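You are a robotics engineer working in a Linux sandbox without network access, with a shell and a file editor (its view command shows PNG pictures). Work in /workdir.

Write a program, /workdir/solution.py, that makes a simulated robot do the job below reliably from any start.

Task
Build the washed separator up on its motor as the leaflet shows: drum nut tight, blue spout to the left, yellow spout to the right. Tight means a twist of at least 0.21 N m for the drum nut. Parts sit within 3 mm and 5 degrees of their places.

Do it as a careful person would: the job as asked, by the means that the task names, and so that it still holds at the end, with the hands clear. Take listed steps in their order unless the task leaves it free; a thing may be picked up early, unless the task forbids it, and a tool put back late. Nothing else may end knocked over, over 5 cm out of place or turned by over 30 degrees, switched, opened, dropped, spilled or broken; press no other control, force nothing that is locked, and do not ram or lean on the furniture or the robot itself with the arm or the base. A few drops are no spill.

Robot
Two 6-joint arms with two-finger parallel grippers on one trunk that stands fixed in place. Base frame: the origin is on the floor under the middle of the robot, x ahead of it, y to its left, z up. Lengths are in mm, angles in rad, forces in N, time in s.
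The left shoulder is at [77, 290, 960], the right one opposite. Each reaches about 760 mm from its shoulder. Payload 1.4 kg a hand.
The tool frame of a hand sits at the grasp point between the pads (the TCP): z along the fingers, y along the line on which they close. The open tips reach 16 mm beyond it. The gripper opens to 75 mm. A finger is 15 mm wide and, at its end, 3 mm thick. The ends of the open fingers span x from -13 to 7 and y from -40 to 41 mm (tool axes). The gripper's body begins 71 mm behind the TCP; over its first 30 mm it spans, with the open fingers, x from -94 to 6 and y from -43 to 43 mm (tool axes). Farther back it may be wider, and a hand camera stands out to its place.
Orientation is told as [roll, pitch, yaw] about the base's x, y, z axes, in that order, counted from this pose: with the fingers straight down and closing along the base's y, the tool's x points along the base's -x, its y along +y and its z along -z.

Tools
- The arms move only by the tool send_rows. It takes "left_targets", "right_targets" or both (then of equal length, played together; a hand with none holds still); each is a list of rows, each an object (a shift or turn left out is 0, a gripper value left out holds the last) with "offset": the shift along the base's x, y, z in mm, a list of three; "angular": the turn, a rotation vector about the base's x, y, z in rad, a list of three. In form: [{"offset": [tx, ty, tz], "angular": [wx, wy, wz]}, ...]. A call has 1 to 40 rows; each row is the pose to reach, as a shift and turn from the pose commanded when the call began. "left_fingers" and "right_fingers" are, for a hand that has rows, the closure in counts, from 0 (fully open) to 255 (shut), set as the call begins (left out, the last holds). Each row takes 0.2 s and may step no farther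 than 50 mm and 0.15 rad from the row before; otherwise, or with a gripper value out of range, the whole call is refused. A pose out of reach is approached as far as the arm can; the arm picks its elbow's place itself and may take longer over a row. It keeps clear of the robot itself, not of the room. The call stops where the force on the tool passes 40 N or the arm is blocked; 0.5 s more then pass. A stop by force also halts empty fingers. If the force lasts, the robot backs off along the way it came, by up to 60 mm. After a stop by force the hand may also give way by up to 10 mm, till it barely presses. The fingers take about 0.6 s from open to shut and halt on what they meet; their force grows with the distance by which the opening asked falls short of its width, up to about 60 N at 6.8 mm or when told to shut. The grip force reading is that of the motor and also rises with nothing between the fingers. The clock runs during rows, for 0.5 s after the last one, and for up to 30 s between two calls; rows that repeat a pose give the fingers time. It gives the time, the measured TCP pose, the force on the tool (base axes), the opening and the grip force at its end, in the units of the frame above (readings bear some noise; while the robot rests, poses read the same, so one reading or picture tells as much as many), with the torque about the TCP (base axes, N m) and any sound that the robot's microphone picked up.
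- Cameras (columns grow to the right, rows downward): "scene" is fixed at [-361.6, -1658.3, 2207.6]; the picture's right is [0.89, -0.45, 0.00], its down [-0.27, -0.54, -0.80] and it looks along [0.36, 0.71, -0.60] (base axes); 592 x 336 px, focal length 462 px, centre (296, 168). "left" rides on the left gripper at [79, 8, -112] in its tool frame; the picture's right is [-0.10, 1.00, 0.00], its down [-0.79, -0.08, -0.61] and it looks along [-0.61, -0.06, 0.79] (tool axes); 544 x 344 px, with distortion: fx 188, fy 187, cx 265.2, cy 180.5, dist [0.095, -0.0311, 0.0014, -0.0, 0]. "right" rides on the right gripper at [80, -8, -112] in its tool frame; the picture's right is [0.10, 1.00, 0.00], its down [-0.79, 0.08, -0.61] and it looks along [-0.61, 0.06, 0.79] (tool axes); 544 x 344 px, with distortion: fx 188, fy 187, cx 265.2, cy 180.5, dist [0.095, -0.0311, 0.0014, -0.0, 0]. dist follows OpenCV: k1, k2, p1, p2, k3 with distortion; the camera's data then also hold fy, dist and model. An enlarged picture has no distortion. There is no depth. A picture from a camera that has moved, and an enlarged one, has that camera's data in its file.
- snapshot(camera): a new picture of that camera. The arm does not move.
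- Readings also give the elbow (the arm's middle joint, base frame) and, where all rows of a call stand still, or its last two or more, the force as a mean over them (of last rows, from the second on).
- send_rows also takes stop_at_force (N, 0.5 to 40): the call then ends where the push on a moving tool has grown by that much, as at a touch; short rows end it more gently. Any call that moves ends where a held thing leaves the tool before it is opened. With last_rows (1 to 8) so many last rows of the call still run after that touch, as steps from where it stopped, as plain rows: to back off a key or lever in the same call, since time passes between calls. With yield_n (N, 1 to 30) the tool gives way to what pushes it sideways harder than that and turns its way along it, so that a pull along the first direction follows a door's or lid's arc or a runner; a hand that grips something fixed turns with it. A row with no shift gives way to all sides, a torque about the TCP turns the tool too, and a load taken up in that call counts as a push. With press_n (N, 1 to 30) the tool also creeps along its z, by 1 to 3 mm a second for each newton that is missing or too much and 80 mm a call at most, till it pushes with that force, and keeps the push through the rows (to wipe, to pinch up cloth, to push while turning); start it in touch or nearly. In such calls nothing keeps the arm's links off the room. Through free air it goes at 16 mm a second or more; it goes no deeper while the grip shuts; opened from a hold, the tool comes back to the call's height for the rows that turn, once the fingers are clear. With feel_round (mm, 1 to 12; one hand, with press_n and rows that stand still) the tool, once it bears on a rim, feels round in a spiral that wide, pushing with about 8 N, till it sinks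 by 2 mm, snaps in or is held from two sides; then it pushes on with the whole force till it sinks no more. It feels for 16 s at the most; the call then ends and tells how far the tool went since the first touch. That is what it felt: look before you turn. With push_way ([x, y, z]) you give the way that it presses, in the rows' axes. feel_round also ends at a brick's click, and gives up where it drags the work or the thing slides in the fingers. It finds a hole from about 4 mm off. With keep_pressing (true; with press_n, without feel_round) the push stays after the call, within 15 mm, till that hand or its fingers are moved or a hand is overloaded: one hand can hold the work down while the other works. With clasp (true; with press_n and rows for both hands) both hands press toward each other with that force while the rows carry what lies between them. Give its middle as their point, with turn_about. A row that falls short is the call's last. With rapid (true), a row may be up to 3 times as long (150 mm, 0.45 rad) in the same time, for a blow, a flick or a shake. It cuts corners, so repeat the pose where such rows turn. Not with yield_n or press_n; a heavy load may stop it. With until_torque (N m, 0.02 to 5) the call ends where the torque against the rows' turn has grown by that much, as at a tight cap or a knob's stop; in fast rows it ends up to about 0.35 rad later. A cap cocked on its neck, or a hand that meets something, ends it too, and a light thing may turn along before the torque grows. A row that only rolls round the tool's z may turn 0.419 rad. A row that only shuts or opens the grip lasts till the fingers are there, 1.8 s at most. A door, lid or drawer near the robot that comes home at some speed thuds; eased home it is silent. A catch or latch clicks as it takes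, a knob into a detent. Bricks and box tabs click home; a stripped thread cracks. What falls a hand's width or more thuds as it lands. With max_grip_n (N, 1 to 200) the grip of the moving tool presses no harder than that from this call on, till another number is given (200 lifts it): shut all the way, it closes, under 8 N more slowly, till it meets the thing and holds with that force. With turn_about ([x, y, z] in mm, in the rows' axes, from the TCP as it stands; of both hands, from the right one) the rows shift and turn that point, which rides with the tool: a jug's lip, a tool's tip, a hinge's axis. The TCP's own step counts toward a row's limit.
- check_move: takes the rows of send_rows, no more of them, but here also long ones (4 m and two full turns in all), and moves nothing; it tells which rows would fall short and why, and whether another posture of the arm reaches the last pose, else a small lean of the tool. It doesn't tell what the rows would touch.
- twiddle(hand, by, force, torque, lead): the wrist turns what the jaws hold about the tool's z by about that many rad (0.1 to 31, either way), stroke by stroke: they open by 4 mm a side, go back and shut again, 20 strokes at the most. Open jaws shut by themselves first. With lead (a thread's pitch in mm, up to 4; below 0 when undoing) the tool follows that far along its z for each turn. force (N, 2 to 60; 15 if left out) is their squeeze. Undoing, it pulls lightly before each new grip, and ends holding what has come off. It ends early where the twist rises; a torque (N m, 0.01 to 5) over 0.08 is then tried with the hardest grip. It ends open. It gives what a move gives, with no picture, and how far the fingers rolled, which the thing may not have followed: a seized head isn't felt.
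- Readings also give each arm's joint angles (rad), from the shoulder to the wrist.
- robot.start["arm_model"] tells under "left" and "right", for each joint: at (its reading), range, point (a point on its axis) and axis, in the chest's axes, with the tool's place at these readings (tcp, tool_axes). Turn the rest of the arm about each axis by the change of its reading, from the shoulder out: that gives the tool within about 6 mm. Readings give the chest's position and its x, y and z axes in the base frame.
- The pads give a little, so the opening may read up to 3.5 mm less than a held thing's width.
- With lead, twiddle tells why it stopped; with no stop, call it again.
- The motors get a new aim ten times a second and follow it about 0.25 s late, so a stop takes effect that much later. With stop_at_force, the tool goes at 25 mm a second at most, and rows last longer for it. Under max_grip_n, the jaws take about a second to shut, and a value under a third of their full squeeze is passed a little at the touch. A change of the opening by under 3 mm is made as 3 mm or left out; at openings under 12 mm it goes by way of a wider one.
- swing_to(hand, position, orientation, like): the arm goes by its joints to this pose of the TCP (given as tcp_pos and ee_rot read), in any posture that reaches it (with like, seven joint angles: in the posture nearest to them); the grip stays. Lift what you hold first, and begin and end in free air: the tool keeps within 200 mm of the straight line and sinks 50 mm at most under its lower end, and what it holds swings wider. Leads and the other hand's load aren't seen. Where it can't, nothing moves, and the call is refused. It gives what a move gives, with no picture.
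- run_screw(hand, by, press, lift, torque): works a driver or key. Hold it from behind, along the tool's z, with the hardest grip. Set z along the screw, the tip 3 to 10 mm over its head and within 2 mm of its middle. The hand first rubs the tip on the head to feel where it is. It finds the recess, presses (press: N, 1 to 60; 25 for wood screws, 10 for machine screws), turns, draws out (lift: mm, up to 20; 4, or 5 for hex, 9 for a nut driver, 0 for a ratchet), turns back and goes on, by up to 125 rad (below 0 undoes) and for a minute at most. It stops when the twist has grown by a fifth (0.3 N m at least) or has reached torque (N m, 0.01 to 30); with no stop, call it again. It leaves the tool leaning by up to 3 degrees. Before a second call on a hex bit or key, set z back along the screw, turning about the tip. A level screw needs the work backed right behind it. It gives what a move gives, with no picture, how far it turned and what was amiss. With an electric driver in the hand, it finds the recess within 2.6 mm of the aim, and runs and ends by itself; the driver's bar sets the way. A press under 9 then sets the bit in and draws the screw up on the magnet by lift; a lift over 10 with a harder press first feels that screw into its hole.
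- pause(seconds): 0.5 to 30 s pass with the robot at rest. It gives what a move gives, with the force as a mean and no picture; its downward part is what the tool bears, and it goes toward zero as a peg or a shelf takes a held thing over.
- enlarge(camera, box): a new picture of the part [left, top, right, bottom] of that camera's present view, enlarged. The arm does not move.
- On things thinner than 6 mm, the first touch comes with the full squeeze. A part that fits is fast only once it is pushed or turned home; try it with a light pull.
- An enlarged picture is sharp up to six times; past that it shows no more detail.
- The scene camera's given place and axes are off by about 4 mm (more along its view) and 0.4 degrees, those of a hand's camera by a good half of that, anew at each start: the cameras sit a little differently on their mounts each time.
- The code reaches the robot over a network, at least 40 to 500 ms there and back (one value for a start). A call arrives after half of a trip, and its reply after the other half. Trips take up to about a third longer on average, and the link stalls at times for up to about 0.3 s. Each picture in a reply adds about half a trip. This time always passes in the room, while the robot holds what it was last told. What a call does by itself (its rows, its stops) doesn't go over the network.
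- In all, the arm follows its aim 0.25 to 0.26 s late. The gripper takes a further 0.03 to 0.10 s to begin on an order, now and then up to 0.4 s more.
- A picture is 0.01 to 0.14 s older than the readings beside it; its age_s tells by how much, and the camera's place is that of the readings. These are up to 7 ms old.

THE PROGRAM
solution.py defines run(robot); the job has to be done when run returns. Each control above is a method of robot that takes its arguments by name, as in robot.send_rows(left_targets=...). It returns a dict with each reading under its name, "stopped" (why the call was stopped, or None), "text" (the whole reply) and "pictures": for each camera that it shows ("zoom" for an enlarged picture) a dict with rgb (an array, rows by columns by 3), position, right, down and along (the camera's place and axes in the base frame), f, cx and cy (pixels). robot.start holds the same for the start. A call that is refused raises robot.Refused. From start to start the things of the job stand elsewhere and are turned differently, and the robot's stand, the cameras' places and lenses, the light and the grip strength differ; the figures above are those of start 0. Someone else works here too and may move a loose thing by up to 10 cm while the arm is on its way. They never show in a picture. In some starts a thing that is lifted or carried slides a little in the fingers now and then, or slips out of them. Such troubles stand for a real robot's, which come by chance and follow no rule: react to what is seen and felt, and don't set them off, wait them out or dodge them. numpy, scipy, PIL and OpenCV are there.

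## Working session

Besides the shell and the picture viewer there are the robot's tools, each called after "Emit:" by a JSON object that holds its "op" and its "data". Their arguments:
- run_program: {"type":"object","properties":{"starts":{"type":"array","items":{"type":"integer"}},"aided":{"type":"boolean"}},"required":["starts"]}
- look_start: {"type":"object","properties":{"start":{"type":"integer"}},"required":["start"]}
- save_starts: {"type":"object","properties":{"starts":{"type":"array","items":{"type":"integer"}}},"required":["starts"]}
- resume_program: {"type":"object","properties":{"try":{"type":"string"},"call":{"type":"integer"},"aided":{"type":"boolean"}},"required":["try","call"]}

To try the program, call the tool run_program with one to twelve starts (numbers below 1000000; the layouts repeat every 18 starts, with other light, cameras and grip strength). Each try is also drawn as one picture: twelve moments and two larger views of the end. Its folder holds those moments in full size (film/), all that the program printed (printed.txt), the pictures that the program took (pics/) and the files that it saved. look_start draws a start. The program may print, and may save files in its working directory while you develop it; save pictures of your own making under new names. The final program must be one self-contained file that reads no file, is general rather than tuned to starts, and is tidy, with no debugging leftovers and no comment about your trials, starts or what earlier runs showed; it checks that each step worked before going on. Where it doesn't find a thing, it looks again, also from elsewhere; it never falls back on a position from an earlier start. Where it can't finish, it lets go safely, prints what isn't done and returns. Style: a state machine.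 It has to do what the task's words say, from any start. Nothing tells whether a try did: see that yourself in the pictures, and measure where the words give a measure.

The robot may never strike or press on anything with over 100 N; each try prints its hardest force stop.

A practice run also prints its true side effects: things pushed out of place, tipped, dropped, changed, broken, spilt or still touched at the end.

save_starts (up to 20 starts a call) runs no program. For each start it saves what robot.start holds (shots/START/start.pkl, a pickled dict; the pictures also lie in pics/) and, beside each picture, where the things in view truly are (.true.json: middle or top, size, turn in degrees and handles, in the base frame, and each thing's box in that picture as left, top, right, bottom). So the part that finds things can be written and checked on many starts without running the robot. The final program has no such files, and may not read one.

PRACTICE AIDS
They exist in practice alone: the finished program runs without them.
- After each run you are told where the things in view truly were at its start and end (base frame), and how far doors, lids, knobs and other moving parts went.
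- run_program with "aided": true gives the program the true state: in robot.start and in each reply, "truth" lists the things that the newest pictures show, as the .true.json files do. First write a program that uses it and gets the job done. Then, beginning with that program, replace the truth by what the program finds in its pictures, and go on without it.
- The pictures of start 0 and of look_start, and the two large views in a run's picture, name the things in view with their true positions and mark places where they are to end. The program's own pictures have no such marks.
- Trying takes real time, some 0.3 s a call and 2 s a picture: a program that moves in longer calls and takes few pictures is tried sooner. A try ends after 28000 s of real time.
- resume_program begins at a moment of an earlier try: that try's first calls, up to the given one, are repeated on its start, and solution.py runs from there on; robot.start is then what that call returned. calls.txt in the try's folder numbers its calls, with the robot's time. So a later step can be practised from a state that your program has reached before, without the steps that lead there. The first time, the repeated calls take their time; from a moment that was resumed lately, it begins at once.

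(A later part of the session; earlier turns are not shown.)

```bash
cd /workdir; cat src/f_find.py
```

```text
# ---------------------------------------------------------------- looking for things

class Eyes:
    """Finds and measures things with the hands' cameras, and learns the arms' errors from them."""
    # Where to look over the table from: bearing (toward the other arm), reach, height and pitch.
    POSTS = ((0.5, 390, 1010, 0.25), (0.6, 270, 990, -0.05), (-0.35, 270, 990, -0.05), (-0.4, 400, 1010, 0.3),
             (0.05, 430, 990, 0.3), (0.95, 360, 1000, 0.15), (-0.85, 350, 1000, 0.15))
    REST = (-0.6, 300, 1030, 0.3)
    SURE = 0.72

    def __init__(self, scene):
        self.scene, self.calibration, self.arms = scene, scene.calibration, scene.arms
        self.motor_views = []
        self.support_marks = []

    def travel(self, arm, pos, rot, opening=None, part=None):
        """Takes the hand to a pose by a clear way, with the other arm at rest."""
        for other in self.arms.values():
            if other is not arm:
                self.rest(other)
        self.go(arm, arm.joints(pos, rot), opening, part)

    def go(self, arm, goal, opening=None, part=None):
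        if joint_room(goal) < 0:
            raise Trouble('a pose is out of reach')
        for _ in range(3):
            early = opening is not None and all(self.scene.gaps(arm_spheres(arm, arm.posture.q, width)).min() > 10
                                                for width in np.linspace(arm.opening, opening, 4))
            path = self.scene.route(arm, goal, max(arm.opening, opening if early else 0), part)
            stopped = arm.follow(path, opening=opening if early else None)
            if not stopped or norm(chain(goal)[0] - chain(arm.posture.q)[0]) < 6:
                return arm.grip(opening) if opening is not None and not early else None
            if part is not None and arm.opening < part.kind.grip.width - 5:
                break
        raise Trouble('the arm was stopped: %s' % stopped)

    def rise(self, arm, height, part=None):
        """Takes the hand straight up, by as much of this height as is in reach and clear."""
        pos, rot = arm.pose()
        heights = np.linspace(0, max(height, 0), 25)
        path = arm.joints(pos + heights[:, None] * UP, rot)
        gaps = self.scene.clearances(arm, path, arm.opening, part)
        heights = heights[np.cumprod((joint_room(path) > 0) & (gaps > min(gaps[0] - 4, 12))) > 0]
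        if len(heights) and heights[-1] > 2:
            arm.move(pos + heights[-1] * UP, rot, 50)

    def post_pose(self, arm, post):
        heading, reach, height, pitch = post
        yaw = -np.sign(arm.foot[1]) * heading
        pos = arm.foot * FLAT + about(2, yaw) @ [reach, 0, height]
        options = attitude(yaw, pitch + np.arange(0, 0.6, 0.04))
        return pos, options[np.argmax(joint_room(arm.joints(pos, options)) > 0.08)]

    def rest(self, arm):
        pos, rot = self.post_pose(arm, self.REST)
        if norm(arm.pose()[0] - pos) > 60:
            self.go(arm, arm.joints(pos, rot))

    def overlook(self, arm, post):
        self.travel(arm, *self.post_pose(arm, post), opening=Arm.WIDEST)
        return arm.look()

    def face(self, arm, point, distance, yaw=0.0, pitch=0.2, above=0.25, opening=None):
        """Brings the camera this far from the point, as near to the wanted attitude as there is room for."""
        yaws, pitches, distances = (a.ravel() for a in np.meshgrid(
            np.arange(-1.2, 1.21, 0.15), np.arange(-0.2, 1.01, 0.1), distance + np.array([0, 35, 80, 140, 220])))
        rot = attitude(bearing(point - arm.foot) + yaws, pitches)
        eye = self.calibration.mount(arm.name)[0]
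        sight = about(1, above) @ unit([0, 0, -16] - eye)
        pos = point - distances[:, None] * (rot @ sight) - rot @ eye
        costs = (self.scene.pose_costs(arm, pos, rot, opening or arm.opening) + 2 * (yaws - yaw) ** 2
                 + 3 * (pitches - pitch) ** 2 + (distances - distance) / 100)
        if not np.isfinite(costs.min()):
            raise Trouble('there is no place to look from')
        self.travel(arm, pos[costs.argmin()], rot[costs.argmin()], opening)

    def examine(self, arm, guess, leeway, but=None):
        """An enlarged picture of a body, with room for a spout's tube, and the fit to it."""
        points = frame_points(guess, 5 + 2 * leeway[0])
        if but is not None and but.kind.tube:
            points = np.vstack([points, guess.pos + grid([125, 125, 0], 125)[1::2]])
        view = arm.look(points)
        return view, match(view, guess, leeway, self.scene.bodies(but))

    def vantages(self, point, distance, above):
        """Brings one camera after the other to look at the point from several sides, and yields its arm."""
        arms = sorted(self.arms.values(), key=lambda arm: norm(point - arm.foot))
        for arm, yaw in [(arm, yaw) for yaws in ((0, 0.5), (-0.5,)) for arm in arms for yaw in yaws]:
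            try:
                self.face(arm, point, distance, yaw, 0.15, above)
            except Trouble:
                continue
            yield arm

    def sight_tube(self, part, view):
        """How far a spout's tube is turned from where it is thought to be, by this view or by others."""
        body, tube, others = part.body, part.kind.tube, self.scene.bodies(part)
        turned = tube.turn_in(view, body, others, 0.5)
        if turned is not None:
            return turned
        for arm in self.vantages(body.pos + body.rot @ [70, 0, 15], 260, 0.3):
            view, fit = self.examine(arm, body, (2.5, 2.5, 2.5, 0.02), part)
            turned = tube.turn_in(view, Body(fit.shape, fit.pos, body.rot), others, 0.5)
            if turned is not None:
                return turned
        raise Trouble('the tube of the %s is not to be seen' % part.kind.name)

    def learn(self):
        """Solves the calibration anew and moves the known things with it."""
        self.calibration.solve()
        scene = self.scene
        for part in [scene.motor] + scene.parts:
            if part.placed:
                part.body.pos = scene.motor.body.point(part.seat)
            elif part.body is not None and part.landmark is not None:
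                part.body.pos = self.calibration.place(part.landmark, part.height)
        for body, (landmark, height) in zip(scene.supports, self.support_marks):
            body.pos = self.calibration.place(landmark, height)

    def orient(self, arm):
        """Sights the spouts, which stand out by their colour, while the camera may still be many degrees off."""
        spouts = [part for part in self.scene.parts if part.kind.tube]
        places = grid([330, 700, 0], 7) + [470, 0, self.calibration.table]
        for post in self.POSTS:
            view = self.overlook(arm, post)
            pos, rot = arm.pose()
            eye, axes, found = view.eye, view.axes, []
            for error in np.array([0, -4, 4, -8, 8, -12, 12]) * DEG:
                tilt = turn(error * rot[:, 1])
                view.eye, view.axes = pos + tilt @ (eye - pos), tilt @ axes
                for part in spouts:
                    for _, place in seek(view, part.kind.shape, places, 1):
                        fit = match(view, Body(part.kind.shape, place), (5, 5, 12, 0.05))
                        found.append((fit.support * min(fit.count, 120), part,
                                      Body(fit.shape, eye + (fit.pos - view.eye) @ tilt, tilt.T @ fit.rot)))
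            for _, part, guess in sorted(found, key=lambda entry: -entry[0])[:2]:
                close, fit = self.examine(arm, guess, (3, 3, 8, 0.03))
                if fit.support > 0.85 and fit.count > 150:
                    self.calibration.add(arm.name, close, fit, self.calibration.new_landmark(fit.pos), 0)
                    self.calibration.solve(4)
                    return self.learn()
        raise Trouble('no spout is to be seen')

    def study_motor(self, arm):
        """Sights the motor from several sides, and the fingertips against it."""
        motor = self.scene.motor
        for distance, yaw, pitch in ((300, 0.6, 0.25), (280, 0, 0.7), (290, -0.6, 0.35)):
            self.face(arm, motor.body.point(60), distance, yaw, pitch, 0.3)
            view, fit = self.examine(arm, motor.body, (8, 8, 6, 0.02), motor)
            if fit.support > self.SURE:
                self.calibration.add(arm.name, view, fit, motor.landmark, 0)
                self.motor_views.append((view, fit))
                self.learn()
        for yaw in (0, 0.4, -0.4):
            self.face(arm, motor.body.point(90), 230, yaw, 0.3, 0, opening=36)
            if sight_fingers(arm) == 2:
                break
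        self.learn()

    def read_motor_turn(self):
        angles = np.arange(-30, 30.1, 0.25) * DEG
        scores = sum(lug_scores(view, fit, angles) for view, fit in self.motor_views)
        self.scene.motor.body.rot = about(2, angles[np.argmax(scores)])

    def places_for(self, kind, height):
        """Where on the table a part of this kind may be, given what is known to stand there."""
        places = grid([330, 800, 0], np.clip(kind.shape.radius / 7, 3, 6)) + [470, 0, self.calibration.table + height]
        places = places[np.min([norm((places - arm.foot) * FLAT) for arm in self.arms.values()], 0) < 740]
        for body in self.scene.bodies():
            places = places[norm((places - body.pos) * FLAT) > 0.8 * (min(body.shape.radius, 60) + kind.shape.radius)]
        return places

    def recognise(self, arm, view, parts, heights=None):
        """Seeks the parts in a whole view, and takes a closer look at what seems to be one."""
        for kind in dict.fromkeys(part.kind for part in parts):
            missing = [part for part in parts if part.kind is kind and part.body is None]
            arm.refresh(view)
            found = []
            for height in (heights or [kind.rest]) if missing else ():
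                for _, place in seek(view, kind.shape, self.places_for(kind, height), len(missing) + 3):
                    fit = Fit(view, Body(kind.shape, place), (4, 4, 3, 0.015), self.scene.bodies(), 2.5)
                    if fit.support > 0.45 and view.sees(frame_points(fit, 0)).mean() > 0.65:
                        found.append((fit, height))
            found.sort(key=lambda entry: -entry[0].support * entry[0].colour)
            misses = 0
            for rough, height in found:
                if missing and misses < 2 and all(
                        norm((rough.pos - body.pos) * FLAT) > kind.shape.radius for body in self.scene.bodies()):
                    if self.confirm(arm, missing[0], Body(kind.shape, rough.pos), height):
                        missing.pop(0)
                    else:
                        misses += 1

    def confirm(self, arm, part, guess, height):
        kind = part.kind
        view, fit = self.examine(arm, guess, (3, 3, 4, 0.015), part)
        if fit.support < self.SURE or fit.colour < 0.45 or abs(fit.measured.pos[2] - self.calibration.table - height) > 18:
            return False
        heading = kind.tube.turn_in(view, Body(kind.shape, fit.pos), self.scene.bodies(part)) if kind.tube else 0
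        if heading is None:
            return False
        part.body, part.height = Body(kind.shape, fit.pos, about(2, heading)), height
        part.landmark = self.calibration.new_landmark(fit.pos)
        self.calibration.add(arm.name, view, fit, part.landmark, height)
        if height == kind.rest and kind in SUPPORTS and self.scene.unknown_height:
            self.scene.supports.append(Body(SUPPORTS[kind], fit.pos))
            self.support_marks.append((part.landmark, height))
        self.learn()
        return True

    def sweep(self, parts, heights=None):
        """Looks over the table from one post after another till the parts are found."""
        for posts in (self.POSTS[:2], self.POSTS[2:4], self.POSTS[4:]):
            for hand in reversed(HANDS):
                for post in posts:
                    if any(part.body is None for part in parts):
                        self.recognise(self.arms[hand], self.overlook(self.arms[hand], post), parts, heights)

    def search(self, part):
        """Looks for a part round the place where it was last, then all over the table."""
        heights = list(dict.fromkeys([0, part.kind.rest, BOARD_TOP]))
        if part.last_seen is not None:
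            point = part.last_seen * FLAT + self.calibration.table * UP
            arm = min(self.arms.values(), key=lambda arm: norm(point - arm.foot))
            for yaw in (0, 0.6, -0.6):
                if part.body is None:
                    self.face(arm, point, 320, yaw, 0.1, 0.3, Arm.WIDEST)
                    self.recognise(arm, arm.look(), [part], heights)
        self.sweep([part], heights)

    def survey(self):
        """Finds the motor and, as far as they are to be seen, all parts."""
        scene = self.scene
        for arm in self.arms.values():
            self.orient(arm)
        self.sweep([scene.motor])
        if scene.motor.body is None:
            raise Trouble('the motor is not to be seen')
        for hand in reversed(HANDS):
            self.study_motor(self.arms[hand])
        self.read_motor_turn()
        self.sweep(sorted(scene.parts, key=lambda part: (part.kind.shape.colour in ('pale', 'black', 'brass'),
                                                         -part.kind.shape.radius)))
        self.lay_out()

    def lay_out(self):
        """Works out the rack's rails and the stretch of the table that things have stood on."""
        scene = self.scene
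        scene.unknown_height = 0.0
        pegs = np.array([body.pos[:2] for body in scene.supports if body.shape is not STAND]).reshape(-1, 2)
        steps = (pegs[:, None] - pegs).reshape(-1, 2)
        steps = steps[(norm(steps) > 70) & (norm(steps) < 105)]
        heading = np.angle(np.exp(4j * bearing(steps)).sum()) / 4
        for body in scene.supports:
            if body.shape is BOARD:
                scene.rails = carried(RAILS, body.pos, about(2, heading))
        places = grid([330, 800, 0], 20)[:, :2] + [470, 0]
        scene.area = places[Delaunay([body.pos[:2] for body in scene.bodies()]).find_simplex(places) >= 0]
```

```bash
cd /workdir; sed -n 1,290p src/g_job.py
```

```text
# ---------------------------------------------------------------- the job

class Job:
    """The state machine. Each state is a method that returns the name of the next one."""
    MOST_STEPS = 500
    MOST_TROUBLES = 6
    LEEWAY = np.array([5, 4, 6 * DEG, 2.4 * DEG])
    CENTRED = 2.7
    STUCK = 4.5
    # Where a part that stands on the rim is tried next: along and across the hand.
    PECKS = np.array([(0, 0, 0), (-2.7, 0, 0), (2.7, 0, 0), (-1.3, 2.3, 0), (1.3, -2.3, 0), (-1.3, -2.3, 0), (1.3, 2.3, 0),
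                      (-5.4, 0, 0), (5.4, 0, 0)])
    BEARING = 4.5
    TWISTS = (0.2, 0.42, 0.42)

    def __init__(self, robot):
        self.robot = robot
        self.calibration, self.arms = make_arms(robot)
        self.scene = Scene(self.calibration, self.arms)
        self.eyes = Eyes(self.scene)
        self.state, self.steps = 'survey', 0
        self.part = self.scene.motor
        self.plan = self.arm = self.goal = self.strokes = self.failed = None

    def step(self):
        self.steps += 1
        try:
            self.state = getattr(self, self.state)()
        except (Trouble, self.robot.Refused) as trouble:
            print('Trouble in state %s: %s' % (self.state, trouble))
            log('TROUBLE', trouble)
            self.failed = self.state
            self.part.troubles += 1
            self.state = 'recover' if self.part.troubles < self.MOST_TROUBLES else 'give_up'
        if self.state and self.steps > self.MOST_STEPS:
            self.state = 'give_up'

    # ------------------------------------------------------------ helpers

    def seat_of(self, part):
        motor = self.scene.motor.body
        return Body(part.kind.shape, motor.point(part.seat),
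                    motor.rot @ about(2, part.kind.tube.heading if part.kind.tube else 0))

    def held(self):
        """Where the part in the hand is now."""
        pos, rot = self.arm.pose()
        return Body(self.part.kind.shape, pos + rot @ self.part.hold[0], rot @ self.part.hold[1])

    def note_hold(self, body):
        pos, rot = self.arm.pose()
        self.part.hold = rot.T @ (body.pos - pos), rot.T @ body.rot

    def holding(self):
        width = self.part.kind.grip.width
        return max(width - 5, 0.8) < self.arm.opening < width + 3

    def check_hold(self):
        if not self.holding():
            raise Trouble('the %s is not in the hand' % self.part.kind.name)

    def hand_for(self, lift, rot=None):
        """The hand's pose that holds the part so high over its goal."""
        rot = self.plan.put_rot if rot is None else rot
        return self.goal.pos + lift * UP - rot @ self.part.hold[0], rot

    def hover_height(self):
        return self.part.kind.clear + Plan.HOVER - self.part.seat if self.plan.final else 35.0

    def aim_hand(self, aside=0.0):
        """Turns the planned attitude till the part, as it sits in the hand, is as upright at its goal
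        as joints and room allow. Returns by how much."""
        arm, kind, turned, before = self.arm, self.part.kind, self.part.hold[1], self.plan.put_rot
        yaws, shares = (a.ravel() for a in np.meshgrid(np.linspace(-0.6, 0.6, 13), np.linspace(0, 1, 5)))
        righting = turn_vector(swing(before @ turned[:, 2], UP))
        rot = about(2, yaws) @ turn(np.outer(shares, righting)) @ before
        if kind.tube:
            rot = about(2, bearing(self.goal.rot[:, 0]) - bearing(rot @ turned[:, 0])) @ rot
        costs = 100 * (1 - shares) * norm(righting) + 2 * abs(yaws - aside)
        for lift in (kind.drop * self.plan.final, self.hover_height()):
            q = arm.joints(*self.hand_for(lift, rot))
            room, gap = joint_room(q), self.scene.gaps(arm_spheres(arm, q, arm.opening)[:, 2 * TIP_SPHERES:]).min(1)
            costs += 100 * (room < 0.01) + 2 * np.maximum(0, 1 - room / 0.1) ** 2 + 0.1 * np.maximum(0, 4 - gap) ** 2
        self.plan.put_rot = rot[costs.argmin()]
        return norm(turn_vector(self.plan.put_rot @ before.T))

    def over_motor(self, pos):
        return norm((pos - self.scene.motor.body.pos) * FLAT) < 45

    def fit_stack(self, view, others, leeway=3.0):
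        bodies = [self.scene.motor.body] + [part.body for part in self.scene.parts if part.placed]
        return match(view, Body(Stack(bodies), bodies[0].pos), (leeway, leeway, leeway, 0.002 * leeway), others)

    def rings(self):
        """The motor and the wide rings that are built on it so far."""
        return [self.scene.motor] + [part for part in self.scene.parts if part.placed and part.kind.shape.radius > 50]

    def stack_points(self):
        return frame_points(self.rings()[-1].body, 6)[:24]

    def on_axis(self, stack, height):
        """The part's place on the fitted stack. So that the rings' play does not add up, it is drawn
        toward the motor's own axis."""
        point = stack.point(height)
        toward = (self.scene.motor.body.pos - point) * FLAT / 2
        return point + unit(toward) * min(norm(toward), self.part.kind.play, 0.6 * (len(self.rings()) - 1))

    def picture_of(self, arm, body):
        """An enlarged picture of the part, and of the separator if it is to go there."""
        points = [frame_points(body, 10)] + [self.stack_points()] * self.plan.final
        if self.part.kind.tube:
            points.append(carried(self.part.kind.tube.spheres, body.pos, body.rot)[:, :3])
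        return arm.look(np.vstack(points))

    # ------------------------------------------------------------ finding and taking a part

    def survey(self):
        self.eyes.survey()
        return 'choose'

    def choose(self):
        self.eyes.learn()
        waiting = [part for part in self.scene.parts if not part.placed]
        if not waiting:
            return 'finish'
        self.part, self.arm = waiting[0], None
        if self.part.body is None:
            return 'search'
        self.plan = Plan(self.scene, self.part, self.seat_of(self.part))
        self.arm, self.goal = self.plan.arm, self.plan.goal
        return 'approach'

    def search(self):
        self.eyes.search(self.part)
        if self.part.body is None:
            raise Trouble('the %s is not to be seen' % self.part.kind.name)
        return 'choose'

    def approach(self):
        """Comes down over the part in stages, and makes sure at each that it is still there."""
        arm, part, kind, rot = self.arm, self.part, self.part.kind, self.plan.take_rot
        for stage, above in enumerate(Plan.STAND_OFF):
            pos = kind.grip.hand_place(part.body.pos, rot, self.plan.side) + (kind.depth() + above) * UP
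            if stage:
                arm.move(pos, rot, 90)
            else:
                self.eyes.travel(arm, pos, rot, kind.grip.opening)
            view, fit = self.eyes.examine(arm, part.body, (2.5, 2.5, 1.5, 0.015) if stage else (5, 5, 2.5, 0.02), part)
            if fit.count < 25:
                continue
            if fit.support < 0.55:
                part.forget(part.body.pos)
                raise Trouble('the %s is not where it was' % kind.name)
            if not stage and part.landmark is not None and norm(fit.pos - part.body.pos) < 8:
                self.calibration.add(arm.name, view, fit, part.landmark, part.height)
            part.body.pos = fit.pos
            turned = kind.tube.turn_in(view, part.body, self.scene.bodies(part), 0.5) if kind.tube else None
            part.body.rot = part.body.rot @ about(2, turned or 0)
        return 'grasp'

    def grasp(self):
        arm, part, kind, rot = self.arm, self.part, self.part.kind, self.plan.take_rot
        pos = kind.grip.hand_place(part.body.pos, rot, self.plan.side)
        if arm.move(pos, rot, 40):
            raise Trouble('the hand met something on its way to the %s' % kind.name)
        arm.settle(pos, (1.5, 1.5, 1.2))
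        if norm(arm.pose()[0] - pos) > 5:
            raise Trouble('the hand does not get to the %s' % kind.name)
        self.note_hold(part.body)
        offset, turned = part.hold
        offset[1] = -self.plan.side * kind.grip.offset * np.cos(kind.grip.flare) - kind.grip.height * turned[1, 2]
        arm.grip(0, kind.grip.force)
        self.check_hold()
        arm.bear(kind.weight, part.body.pos)
        part.forget(part.body.pos)
        arm.move(pos + self.plan.lift * UP, rot, 50)
        self.check_hold()
        return 'carry'

    # ------------------------------------------------------------ putting it in its place

    def carry(self):
        self.aim_hand()
        self.eyes.travel(self.arm, *self.hand_for(self.hover_height()), part=self.part)
        self.check_hold()
        return 'align'

    def align(self):
        """Measures, in one picture, how the part sits in the hand and where its seat is."""
        arm, part, kind = self.arm, self.part, self.part.kind
        view = self.picture_of(arm, self.held())
        pos, rot = arm.pose()
        guess, pads = self.held(), pos + rot @ kind.grip.pad
        fit = match_held(view, guess, pads)
        log('   held', kind.name, round(fit.support, 2), rot.T @ (fit.pos - guess.pos), np.degrees(fit.rot[:2, 2]))
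        if fit.support < 0.5:
            raise Trouble('the %s is not to be seen in the hand' % kind.name)
        if kind.tube:
            swung = bearing(fit.point(kind.grip.height) - pads) - bearing(guess.point(kind.grip.height) - pads)
            turned = kind.tube.turn_in(view, fit, [], 0.5)
            log('   tube', turned and turned / DEG, wrap(swung) / DEG)
            fit.rot = fit.rot @ about(2, swung if turned is None else turned)
        self.note_hold(fit)
        arm.bear(kind.weight, fit.pos)
        if self.plan.final:
            stack = self.fit_stack(view, [fit])
            if stack.support < 0.5:
                raise Trouble('the separator does not look as it should')
            self.goal.pos = self.on_axis(stack, kind.mouth) + (part.seat - kind.mouth) * UP
            log('   axis', stack.point(kind.mouth) - self.scene.motor.body.point(kind.mouth))
        if self.aim_hand() > 0.18:
            return 'carry'
        return 'insert' if self.plan.final else 'set_down'

    def hover(self, lift, tolerance):
        pos, rot = self.hand_for(lift)
        self.arm.move(pos, rot, 60)
        self.arm.settle(pos, tolerance)
        self.check_hold()
        log('   at mouth' if tolerance[0] == 1 else '   hover', self.arm.pose()[0] - pos)

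    def lower(self, lift, feel=0.0):
        """Lowers the part to this height over its goal, or feels round for the way there. Tells whether it is there."""
        pos, rot = self.hand_for(lift)
        if feel:
            self.arm.circle(pos, rot, feel)
        else:
            self.arm.move(pos, rot, 30)
        self.check_hold()
        log('   felt' if feel else '   inserted', lift, self.arm.pose()[0] - pos)
        return self.arm.pose()[0][2] - pos[2] < self.STUCK

    def insert(self):
        """Enters the part; where it stands on the rim, it is lifted and tried a little to one side."""
        kind, aim = self.part.kind, self.goal.pos
        mouth = kind.mouth - self.part.seat
        self.hover(kind.clear - self.part.seat, (2.5, 2.5, 3))
        for shift in self.PECKS @ about(2, np.pi / 2 - bearing(self.plan.put_rot[:, 1])):
            self.goal.pos = aim + shift
            self.hover(mouth + 6, (1, 1, 2.5))
            if self.lower(max(mouth - 8, kind.drop - 2)):
                return 'seat'
        raise Trouble('the %s does not go in' % kind.name)

    def seat(self):
        """Takes the entered part down to where it is let go, and one with play to the middle of that."""
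        kind = self.part.kind
        if not any(self.lower(kind.drop - 2, feel) for feel in (0, 3, 5.5, 8, 10)):
            raise Trouble('the %s does not go home' % kind.name)
        if kind.play and norm((self.held().pos - self.goal.pos) * FLAT) > 0.8:
            self.hover(kind.drop + 2, (0.7, 0.7, 2.5))
            self.lower(kind.drop - 1)
        return 'release'

    def set_down(self):
        self.arm.move(*self.hand_for(8), 60)
        self.arm.move(*self.hand_for(-4), 20)
        return 'release'

    def release(self):
        arm, part, kind = self.arm, self.part, self.part.kind
        arm.grip(kind.grip.opening)
        part.hold = None
        part.body = Body(kind.shape, self.goal.pos + (kind is NUT and self.plan.final) * NUT.drop * UP, self.goal.rot)
        arm.bear(0, part.body.pos)
        pos, rot = arm.pose()
        arm.move(pos + self.plan.retreat() * UP, rot, 60)
        return 'check'

    def inspect(self):
        """A picture of the part that was put down and the fit to it: from where the hand is, or else from above."""
        part, kind = self.part, self.part.kind
        leeway, wanted = (2, 2, 2.5, 0.03), 0.45
        for arm in itertools.chain([self.arm], self.eyes.vantages(part.body.point(kind.shape.top), 200, 0.55)):
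            view = self.picture_of(arm, part.body)
            fit = match(view, part.body, leeway, self.scene.bodies(part))
            if fit.support > wanted and fit.count > 30:
                return view, fit
            leeway, wanted = (4, 4, 4, 0.06), 0.6
        part.forget(part.body.pos)
        raise Trouble('the %s is not in its place' % kind.name)

    def check(self):
        """Sees whether the part sits where it should; if not, it is taken again from where it is."""
        part, kind = self.part, self.part.kind
        view, fit = self.inspect()
        miss = fit.pos - self.on_axis(self.fit_stack(view, [fit]), part.seat) if self.plan.final else None
        part.body = Body(kind.shape, fit.pos, part.body.rot)
```

```bash
cd /workdir; sed -n 291,500p src/g_job.py; cat dev.py dev_solution.py lib.py
```

```text
        turned = self.eyes.sight_tube(part, view) if kind.tube else 0.0
        part.body.rot = part.body.rot @ about(2, turned)
        if not self.plan.final:
            part.height, part.landmark = 0, self.calibration.new_landmark(fit.pos)
            return 'choose'
        log('   sits', kind.name, miss, round(lean(fit.rot) / DEG, 1), round(turned / DEG, 1), round(fit.support, 2), round(fit.count))
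        if kind is NUT:
            if miss[2] < NUT.drop - 3:
                return 'hold_drum'
            miss[2] -= NUT.drop
        faults = np.abs([norm(miss * FLAT), miss[2], lean(fit.rot), turned]) / self.LEEWAY
        if max(*faults, bool(kind.play) * norm(miss * FLAT) / self.CENTRED) > 1 + 0.2 * part.troubles:
            raise Trouble('the %s does not sit right' % kind.name)
        if kind is NUT:
            return 'hold_drum'
        part.body, part.placed = self.seat_of(part), True
        return 'choose'

    # ------------------------------------------------------------ tightening the nut

    def hold_drum(self):
        """One hand takes the drum by its cover, the other comes over the nut."""
        cover = next(part for part in self.scene.parts if part.kind is COVER)
        strokes = Strokes(self.scene, cover, self.part)
        log('   strokes', strokes.holder.name, np.array([strokes.hold_yaw, strokes.hold_pitch, strokes.pitch, strokes.start, strokes.end]) / DEG)
        holder, self.arm = strokes.holder, strokes.turner
        self.eyes.travel(holder, *strokes.holder_pose(2), Arm.WIDEST)
        self.strokes = strokes
        for stage in (1, 0):
            view = holder.look(np.vstack([frame_points(cover.body, 25), frame_points(self.part.body, 10)]))
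            stack = self.fit_stack(view, [self.part.body], 4)
            if stack.support < 0.5:
                raise Trouble('the drum does not look as it should')
            strokes.drum = stack.point(cover.seat)
            pos, rot = strokes.holder_pose(stage)
            holder.move(pos, rot, 30)
            holder.settle(pos, (1.5, 1.5, 2))
        holder.grip(0, DRUM_GRIP.force)
        if abs(holder.opening - DRUM_GRIP.width + 1) > 3:
            raise Trouble('the drum is not in the hand')
        holder.press(self.BEARING)
        yaw = strokes.looking_yaw(Strokes.OVER)
        self.eyes.go(self.arm, self.arm.joints(*strokes.turner_pose(yaw, Strokes.OVER)), TURNING_GRIP.opening)
        self.sight_nut()
        self.swing_turner(yaw, strokes.start, Strokes.OVER)
        self.arm.move(*strokes.turner_pose(strokes.start), 40)
        self.turned, self.twists, self.misses = 0.0, list(self.TWISTS), 0
        return 'turn_nut'

    def swing_turner(self, first, last, lift=0.0, pace=1.12, **options):
        return self.arm.trace(*self.strokes.turner_pose(np.linspace(first, last, 50), lift), 200, pace=pace, **options)

    def sight_nut(self):
        """Finds the nut and its seat anew with the turning hand's camera, as far as they show."""
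        nut, strokes = self.part, self.strokes
        view = self.picture_of(self.arm, nut.body)
        fit, stack = match(view, nut.body, (2.5, 2.5, 4, 0.03)), self.fit_stack(view, [nut.body], 2)
        log('   nut', fit.pos - stack.point(nut.seat), [(t['name'], t['yaw'], t['foot_top_z'][0], t['tilt']) for t in self.robot.truth or [] if t['name'] in ('drum base', 'drum cover', 'drum nut')])
        if fit.support > 0.5:
            if stack.support > 0.45:
                strokes.seat = stack.point(nut.seat)
            nut.body.pos, strokes.seat[:2] = fit.pos, fit.pos[:2]

    def turn_nut(self):
        """One stroke. The twists are asked for in turn, and each counts when the stroke ends on it."""
        arm, strokes, nut = self.arm, self.strokes, self.part.body
        running = len(self.twists) == len(self.TWISTS)
        arm.settle(strokes.turner_pose(strokes.start)[0], (3, 3, 1.5))
        arm.grip(0, TURNING_GRIP.force)
        on_nut, stopped = -3.5 < arm.opening - TURNING_GRIP.width < -0.4, None
        if on_nut:
            stopped = self.swing_turner(strokes.start, strokes.end, -0.5, 1.12 if running else 0.6, until_torque=self.twists[0])
            on_nut = -3.5 < arm.opening - TURNING_GRIP.width < -0.4
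        too_low = arm.opening > TURNING_GRIP.width - 1
        arm.grip(TURNING_GRIP.opening)
        strokes.holder.press(self.BEARING)
        yaw = strokes.start - wrap(strokes.start - bearing(arm.pose()[1][:, 1]) + np.pi / 2)
        self.turned += strokes.start - yaw
        nut.pos[2] = max(nut.pos[2] - (strokes.start - yaw) / (2 * np.pi) * THREAD_LEAD, strokes.seat[2])
        resisted = on_nut and 'torque' in (stopped or '')
        if resisted and running:
            self.swing_turner(yaw, strokes.looking_yaw(0))
            yaw = strokes.looking_yaw(0)
            self.sight_nut()
        self.swing_turner(yaw, strokes.start)
        if not on_nut:
            self.misses += 1
            strokes.seat[2] += 1.5 if too_low else -1.5
        elif resisted and running and nut.pos[2] - strokes.seat[2] > 3.5:
            self.misses += 1
        elif resisted:
            self.twists.pop(0)
        elif not running:
            self.twists = [0.8 * twist for twist in self.twists]
        if not self.twists:
            return 'leave_drum'
        if self.misses > 5 or self.turned > 2 * np.pi * 15 / THREAD_LEAD or self.twists[-1] < 0.24:
            raise Trouble('the drum nut does not get tight')
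        return 'turn_nut'

    def leave_drum(self):
        self.part.body, self.part.placed = self.seat_of(self.part), True
        self.let_drum_go()
        return 'choose'

    def let_drum_go(self):
        strokes = self.strokes
        holder, turner = strokes.holder, strokes.turner
        pos, rot = turner.pose()
        if norm(pos - strokes.seat) < 35:
            turner.grip(TURNING_GRIP.opening)
            turner.move(pos + Strokes.OVER * UP, rot, 50)
        holder.press(0)
        holder.grip(Arm.WIDEST)
        self.eyes.rest(turner)
        for stage in (1, 2):
            holder.move(*strokes.holder_pose(stage), 40)
        self.strokes = None

    # ------------------------------------------------------------ setbacks and the end

    def recover(self):
        """Gets the hands free after a setback, and picks the job up where it stands."""
        arm, part = self.arm, self.part
        if part.kind is MOTOR:
            return 'survey'
        if self.strokes or self.failed == 'hold_drum':
            if self.strokes:
                self.let_drum_go()
            return 'choose' if part.placed else 'check'
        if arm is None:
            return 'choose'
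        if part.hold is not None:
            if self.holding():
                return self.try_again()
            pos, part.hold = self.held().pos, None
            arm.bear(0, pos)
            if self.over_motor(pos) and self.plan.final and self.failed != 'grasp':
                return 'release'
            part.forget(pos)
        if arm.opening < part.kind.grip.opening - 3:
            arm.grip(part.kind.grip.opening)
        if self.failed in ('approach', 'grasp'):
            part.shunned.append((arm, self.plan.take_rot))
        self.eyes.rise(arm, part.kind.depth() + 20)
        return 'choose'

    def try_again(self):
        """Lifts the held part clear. It is offered again from another side, or put down to be gripped anew."""
        part = self.part
        self.lift_clear()
        if part.troubles % 3 != 2 or part.kind in (DISC, RING, PLUG) or not self.divert():
            self.aim_hand(0.3 * (-1) ** part.troubles)
        return 'carry'

    def lift_clear(self):
        pos = self.held().pos
        clear = self.part.kind.clear + Plan.HOVER if self.over_motor(pos) else 60
        self.eyes.rise(self.arm, self.calibration.table + clear - pos[2], self.part)

    def divert(self):
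        """Makes a free spot of the table the goal of the part in the hand, if one is in reach."""
        arm, part, kept = self.arm, self.part, self.goal
        pos, rot = arm.pose()
        rot = swing(self.held().rot[:, 2], UP) @ rot
        for aside, spot in itertools.product((0, 0.5, -0.5, 1, -1), self.scene.free_spots(part)):
            there = about(2, bearing(spot - arm.foot) - bearing(pos - arm.foot) + aside) @ rot
            self.goal = Body(part.kind.shape, spot, about(2, bearing(there @ part.hold[1][:, 0])))
            path = np.array([arm.joints(*self.hand_for(lift, there)) for lift in (35, 12)])
            if joint_room(path).min() > 0.08 and self.scene.clearances(arm, path, part.kind.grip.opening, part).min() > 8:
                self.plan.put_rot, self.plan.final = there, False
                return True
        self.goal = kept
        return False

    def put_away(self):
        """Stands the part that is in the hand on a free spot of the table, or else on what is under it."""
        self.lift_clear()
        if self.divert():
            self.carry()
        pos, rot = self.arm.pose()
        self.arm.move(pos - (self.held().pos[2] - self.calibration.table + 4) * UP, rot, 25, stop_at_force=8)

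    def give_up(self):
        """Lets go safely and tells what is left."""
        steps = []
        if self.strokes:
            steps = [self.let_drum_go]
        elif self.part.hold is not None:
            steps = [self.put_away, lambda: self.arm.grip(self.part.kind.grip.opening),
                     lambda: self.eyes.rise(self.arm, self.part.kind.depth() + 20)]
        for step in steps + [self.withdraw]:
            try:
                step()
            except (Trouble, self.robot.Refused) as trouble:
                print('Trouble while letting go: %s' % trouble)
        left = [part.kind.name for part in self.scene.parts if not part.placed]
        print('Not done: %s.' % (', '.join(left) or 'the last check'))
        return None

    def withdraw(self):
        for arm in self.arms.values():
            self.eyes.rest(arm)

    def finish(self):
        self.withdraw()
        print('The separator is built.')
        return None
# development harness: logs calls, fits and states of a try
exec(open('/workdir/lib.py').read())
import traceback,shutil
T0=time.time(); LIMIT=5400
class Overtime(Exception): pass
LOG=None; VIEWS=[]; R=None
def log(*a):
    print(f'[{R.n} {R.t:.0f}s]',*a,file=LOG,flush=True)
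class Spy:
    def __init__(s,robot,n=0): s.r=robot; s.n=n; s.t=0; s.start=robot.start; s.Refused=robot.Refused; s.truth=robot.start.get('truth'); s.seen={}
    def __getattr__(s,name):
        f=getattr(s.r,name)
        def call(**k):
            if time.time()-T0>LIMIT: raise Overtime()
            r=f(**k); s.n+=1; s.t=r.get('time',s.t)
            if r.get('truth'): s.truth=r['truth']
            if name not in('snapshot','enlarge'):
                h='left' if 'left_targets' in k or k.get('hand')=='left' else 'right'
                g='left' if h=='right' else 'right'
                o={a:b for a,b in k.items() if 'targets' not in a}
                extra=[l for l in r['text'].split('\n') if not l.startswith(('time','left_','right_','chest'))]
                log('   ',name,h[0],len(k.get(h+'_targets',[])),o or '','->',r[h+'_tcp_pos'],'F',r[h+'_contact_force'],'M',r[h+'_moment'],'open',r[h+'_opening'],r[h+'_gripper_force'],('| O',r[g+'_tcp_pos'],r[g+'_contact_force'],r[g+'_moment']) if r[g+'_gripper_force']>5 else '',('STOP '+r['stopped']) if r['stopped'] else '',' '.join(extra)[:300] if not s.truth else ' '.join(e for e in extra if 'truth' not in e[:8])[:300])
            return r
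        return call
def flush():
    if VIEWS:
        n,v,fits=VIEWS.pop()
        im=draw(v,[f for f,_,_,_ in fits][-4:],others=(),label=f'{n} '+' '.join(f'{sname(f.shape)} {f.support:.2f}' for f,_,_,_ in fits[-3:]))
        cv2.imwrite(f'v/{n:04d}.jpg',im,[1,88]); dump((v,fits),f'v/{n:04d}.pkl')
def setup(robot,n=0):
    global LOG,R
    LOG=open('log.txt','w'); R=Spy(robot,n); os.makedirs('v',exist_ok=True); os.makedirs('s',exist_ok=True)
    look,mt=Arm.look,sol.match
    def look2(self,points=None):
        flush(); v=look(self,points); VIEWS.append((R.n,v,[])); return v
    def match2(view,guess,leeway,others=()):
        f=mt(view,guess,leeway,others)
        if VIEWS and VIEWS[-1][1] is view: VIEWS[-1][2].append((f,Body(guess.shape,guess.pos,guess.rot),leeway,[Body(o.shape,o.pos,o.rot) for o in others]))
        log('  fit',sname(f.shape) if isinstance(f.shape,Shape) else 'STACK',f'sup {f.support:.2f} col {f.colour:.2f} n {f.count:.0f} at',f.pos.round(1),'d',(f.pos-guess.pos).round(1),'tilt',np.degrees(f.rot[:2,2]).round(1),'sd',np.sqrt(np.diag(f.covariance))[:3].round(2))
        return f
    Arm.look=look2; sol.match=match2; sol.log=log
    return R
NAMES={'blue spout':'skim milk spout','yellow spout':'cream spout'}
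def true_foot(T,kind,near):
    c=[t for t in T if t['name']==NAMES.get(kind.name,kind.name)]
    if not c: return None,None
    t=min(c,key=lambda t:norm(np.array(t['centre'][:2])-near[:2])); p=np.array(t['centre'][:2]+[t['foot_top_z'][0]])
    if kind.tube: p=p-39.2*np.array([np.cos(t['yaw']*DEG),np.sin(t['yaw']*DEG),0])
    return p,t
def truth_line(job):
    p=job.part
    if p is None or not R.truth or p.kind is MOTOR: return ''
    near=job.held().pos if p.hold else (p.body.pos if p.body is not None else job.scene.motor.body.pos)
    c=[t for t in R.truth if t['name']==NAMES.get(p.kind.name,p.kind.name)]
    if not c: return ''
    t=min(c,key=lambda t:norm(np.array(t['centre'])-near-UP*(p.kind.shape.top/2+2)))
    return f"believed {near.round(1)} true {t['centre']} z{t['foot_top_z']} tilt {t['tilt']} yaw {t['yaw']}"
def start_job(robot):
    if robot.start.get('time',1)>0:
        import json; st=os.getcwd().split('_start')[-1].split('_')[0]; f=json.load(open('/workdir/resume.json'))[st]
        r=setup(robot,int(os.path.basename(f)[:4])); job=undump(f,r); log('resumed',f)
        for p,q in zip(job.scene.parts,Scene(None,None).parts):
            p.seat=q.seat
            for k,v in q.__dict__.items(): p.__dict__.setdefault(k,v)
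    else:
        r=setup(robot); job=Job(r)
    return r,job
def drive(r,job,until=lambda j:False):
    try:
        while job.state and not until(job):
            log('==',job.state,job.part.kind.name if job.part else '',truth_line(job))
            was=job.state; job.step()
            if was=='choose' and job.state=='approach':
                pl=job.plan; f=lambda r:(round(bearing(r[:,1])/DEG-90),round(lean(r)/DEG))
                log('plan',job.part.kind.name,pl.arm.name,pl.side,f(pl.take_rot),f(pl.put_rot),round(pl.cost,1),'' if pl.final else f'VIA {pl.goal.pos}')
            mv=job.eyes.motor_views; job.eyes.motor_views=[]
            dump(job,f's/{r.n:04d}_{job.state}_{job.part.kind.name.split()[-1] if job.part else 0}.pkl',r); job.eyes.motor_views=mv
    except Exception: traceback.print_exc(file=sys.stdout)
    flush(); print('ended in',job.state,job.part.kind.name if job.part else '',r.n,'calls')
exec(open('/workdir/dev.py').read())
def run(robot):
    r,job=start_job(robot); drive(r,job)
import os; os.environ['OMP_NUM_THREADS']='1'; os.environ['OPENBLAS_NUM_THREADS']='1'
import glob,pickle,sys,time,types
sol=types.ModuleType('sol'); sys.modules['sol']=sol
for _f in sorted(glob.glob(globals().get('SRC','/workdir/src')+'/[a-y]*.py')): exec(compile(open(_f).read(),_f,'exec'),sol.__dict__)
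globals().update({k:v for k,v in sol.__dict__.items() if not k.startswith('__')})
cv2.setNumThreads(1)
np.set_printoptions(precision=2,suppress=True,linewidth=200)
def draw(view,bodies,sc=1,others=(),label=''):
    im=(255*(view.rgb[:,:,::-1]/255.)**0.75).astype(np.uint8)
    e=cv2.morphologyEx(view.hidden,cv2.MORPH_GRADIENT,np.ones((2,2),np.uint8))>0; im[e]=(255,120,0)
    if sc!=1: im=cv2.resize(im,None,fx=sc,fy=sc,interpolation=cv2.INTER_CUBIC)
    for k,b in enumerate(bodies):
        rows=visible_edges(view,b,[o for o in list(bodies)+list(others) if o is not b],7)
        for u,v in (view.project(b.pos+rows[:,:3]@b.rot.T)+.5)*sc-.5:
            if abs(u)<3000 and abs(v)<3000: cv2.circle(im,(int(u*16),int(v*16)),12,[(0,255,0),(255,0,255),(0,255,255)][k%3],-1,cv2.LINE_AA,4)
    cv2.putText(im,label,(3,im.shape[0]-6),0,.45,(0,255,255),1)
    return im
def tile(ims,cols,out='/workdir/v/a.png',sc=1):
    H=max(i.shape[0] for i in ims);W=max(i.shape[1] for i in ims);M=np.zeros(((len(ims)+cols-1)//cols*H,cols*W,3),np.uint8)
    for k,i in enumerate(ims): M[k//cols*H:k//cols*H+i.shape[0],k%cols*W:k%cols*W+i.shape[1]]=i
    cv2.imwrite(out,M if sc==1 else cv2.resize(M,None,fx=sc,fy=sc,interpolation=cv2.INTER_AREA))
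NAMED={k:v for k,v in sol.__dict__.items() if isinstance(v,(Kind,Shape))}
NAMED.update({k+'.shape':v.shape for k,v in list(NAMED.items()) if isinstance(v,Kind)}); NAMED['PEDESTAL']=Scene.PEDESTAL
IDS={id(v):k for k,v in NAMED.items()}
def _vstate(self): return {k:v for k,v in self.__dict__.items() if k not in('image','maps')}
def _vset(self,d): self.__dict__.update(d); self.maps={}; self.image=cv2.GaussianBlur(self.rgb.astype(np.float32),(0,0),0.7)
View.__getstate__=_vstate; View.__setstate__=_vset
import gzip
def dump(obj,path,robot=None):
    class P(pickle.Pickler):
        def persistent_id(s,o): return 'robot' if o is robot and o is not None else IDS.get(id(o))
    with gzip.open(path,'wb',compresslevel=1) as f: P(f).dump(obj)
def undump(path,robot=None):
    class U(pickle.Unpickler):
        def persistent_load(s,k): return robot if k=='robot' else NAMED[k]
    return U(gzip.open(path,'rb')).load()
def sname(shape): return IDS.get(id(shape),'?').split('.')[0]
Stack.hides=lambda s,p,e: np.zeros(len(p),bool)
```

```bash
cd /workdir; ls runs | tail -15; cat lg.sh nut.sh al2.py ed.py rs.py; grep -h TROUBLE runs/03[0-3]_*/log.txt | sed 's/\[.*\] //' | sort | uniq -c | sort -rn
```

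```text
030_start8
031_start5
032_start5
033_start23
033_start24
033_start26
033_start27
033_start28
033_start29
033_start30
033_start31
033_start32
033_start33
033_start34
033_start43
#!/bin/bash
# lg.sh run from to
awk -v a=${2:-0} -v b=${3:-99999} '{n=substr($1,2)+0} n>=a&&n<=b' runs/$1/log.txt | sed 's/send_rows //; s/    */ /g; s/, /,/g; s/_fingers//; s/  */ /g' | cut -c1-${W:-190}
#!/bin/bash
W=${W:-330} ./lg.sh $1 ${2:-0} ${3:-99999} | grep -E ' nut \[|until|strokes|held|STOP' | sed "s/'drum //g; s/{'until_torque': \([0-9.]*\)}/T\1/; s/open \([0-9.]*\) [0-9.]*/o\1/; s/[()']//g; s/-> //; s/the commanded pose is now the measured one//g"
exec(open('/workdir/lib.py').read())
import re
# true position of held part relative to the true motor axis against believed relative to believed goal, before and after the in-hand fit
for d in sorted(glob.glob('/workdir/runs/'+sys.argv[1]+'*')):
    L=open(d+'/log.txt').read().split('\n')
    base=[re.search(r'true \[(.*?)\]',l).group(1) for l in L if '== choose drum base' in l]
    for i,l in enumerate(L):
        if re.match(r'\[\d+ \S+ == insert '+sys.argv[2],l):
            n=int(l.split()[0][1:]); name=sys.argv[2].split()[-1]
            try: j1=undump(f'{d}/s/{n:04d}_insert_{name}.pkl'); j0=undump(f'{d}/s/{n-1:04d}_align_{name}.pkl')
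            except Exception as e: continue
            t=np.array(re.search(r'true \[(.*?)\]',l).group(1).split(','),float); ax=np.array(base[-1].split(','),float)
            z=np.array(re.search(r' z\[(.*?)\]',l).group(1).split(','),float)
            sh=j1.part.kind.shape
            tr=np.r_[t[:2]-ax[:2],z.mean()-730-j1.part.seat-sh.top/2]
            R=about(2,bearing(j1.plan.put_rot[:,1])-np.pi/2)
            pos,rot=j1.arm.pose(); b0=pos+rot@j0.part.hold[0]; b1=j1.held().pos
            print(d[-7:],j1.arm.name[0],round(lean(rot)/DEG),'before',((tr-(b0-j1.goal.pos))@R).round(1),'after',((tr-(b1-j1.goal.pos))@R).round(1), 'goal-true',((j1.goal.pos-ax)@R)[:2].round(1))
def sub(p,*pairs):
    p='/workdir/src/'+p; s=open(p).read()
    for a,b in zip(pairs[::2],pairs[1::2]):
        assert s.count(a)==1,(p,a,s.count(a))
        s=s.replace(a,b)
    open(p,'w').write(s)
def between(p,a,b,new):
    p='/workdir/src/'+p; s=open(p).read(); i=s.index(a); j=s.index(b,i) if b else len(s)
    open(p,'w').write(s[:i]+new+s[j:])
# python3 rs.py 011_start4 0123 [state]: choose the pickle for a resume
import sys,json,glob,os
d=json.load(open('/workdir/resume.json')) if os.path.exists('/workdir/resume.json') else {}
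f=sorted(glob.glob(f'/workdir/runs/{sys.argv[1]}/s/{int(sys.argv[2]):04d}_{sys.argv[3] if len(sys.argv)>3 else ""}*'),key=os.path.getmtime)[0]
d[sys.argv[1].split('_start')[-1].split('_')[0]]=f; json.dump(d,open('/workdir/resume.json','w')); print(f)
     12 TROUBLE the cone disc does not go home
      9 TROUBLE the cone disc is not to be seen
      6 TROUBLE the yellow spout does not sit right
      6 TROUBLE the float is not to be seen
      6 TROUBLE the drum cover is not in the hand
      6 TROUBLE the cone disc does not sit right
      6 TROUBLE a pose is out of reach
      5 TROUBLE the drum nut is not to be seen on the drum
      4 TROUBLE no grip on the cone disc is in reach
      3 TROUBLE the cone disc is not to be seen in the hand
      2 TROUBLE the float is not in its place
      2 TROUBLE the drum nut does not get tight
      2 TROUBLE the drum does not look as it should
      2 TROUBLE the drum cover is not where it was
      2 TROUBLE the drum cover does not go home
      2 TROUBLE the dividing disc does not sit right
      2 TROUBLE the dividing disc does not go home
      2 TROUBLE the cone disc is not in the hand
      1 TROUBLE the separator does not look as it should
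      1 TROUBLE the milk plug does not sit right
      1 TROUBLE the milk bowl does not sit right
      1 TROUBLE the float does not sit right
      1 TROUBLE the drum base is not where it was
      1 TROUBLE the cone disc is not where it was
      1 TROUBLE the blue spout is not in the hand
      1 TROUBLE the arm was stopped: stopped in row 6 (left hand): the held thing left the tool; the commanded pose is now the measured one
      1 TROUBLE row 17 steps farther than a row can; nothing moved
```

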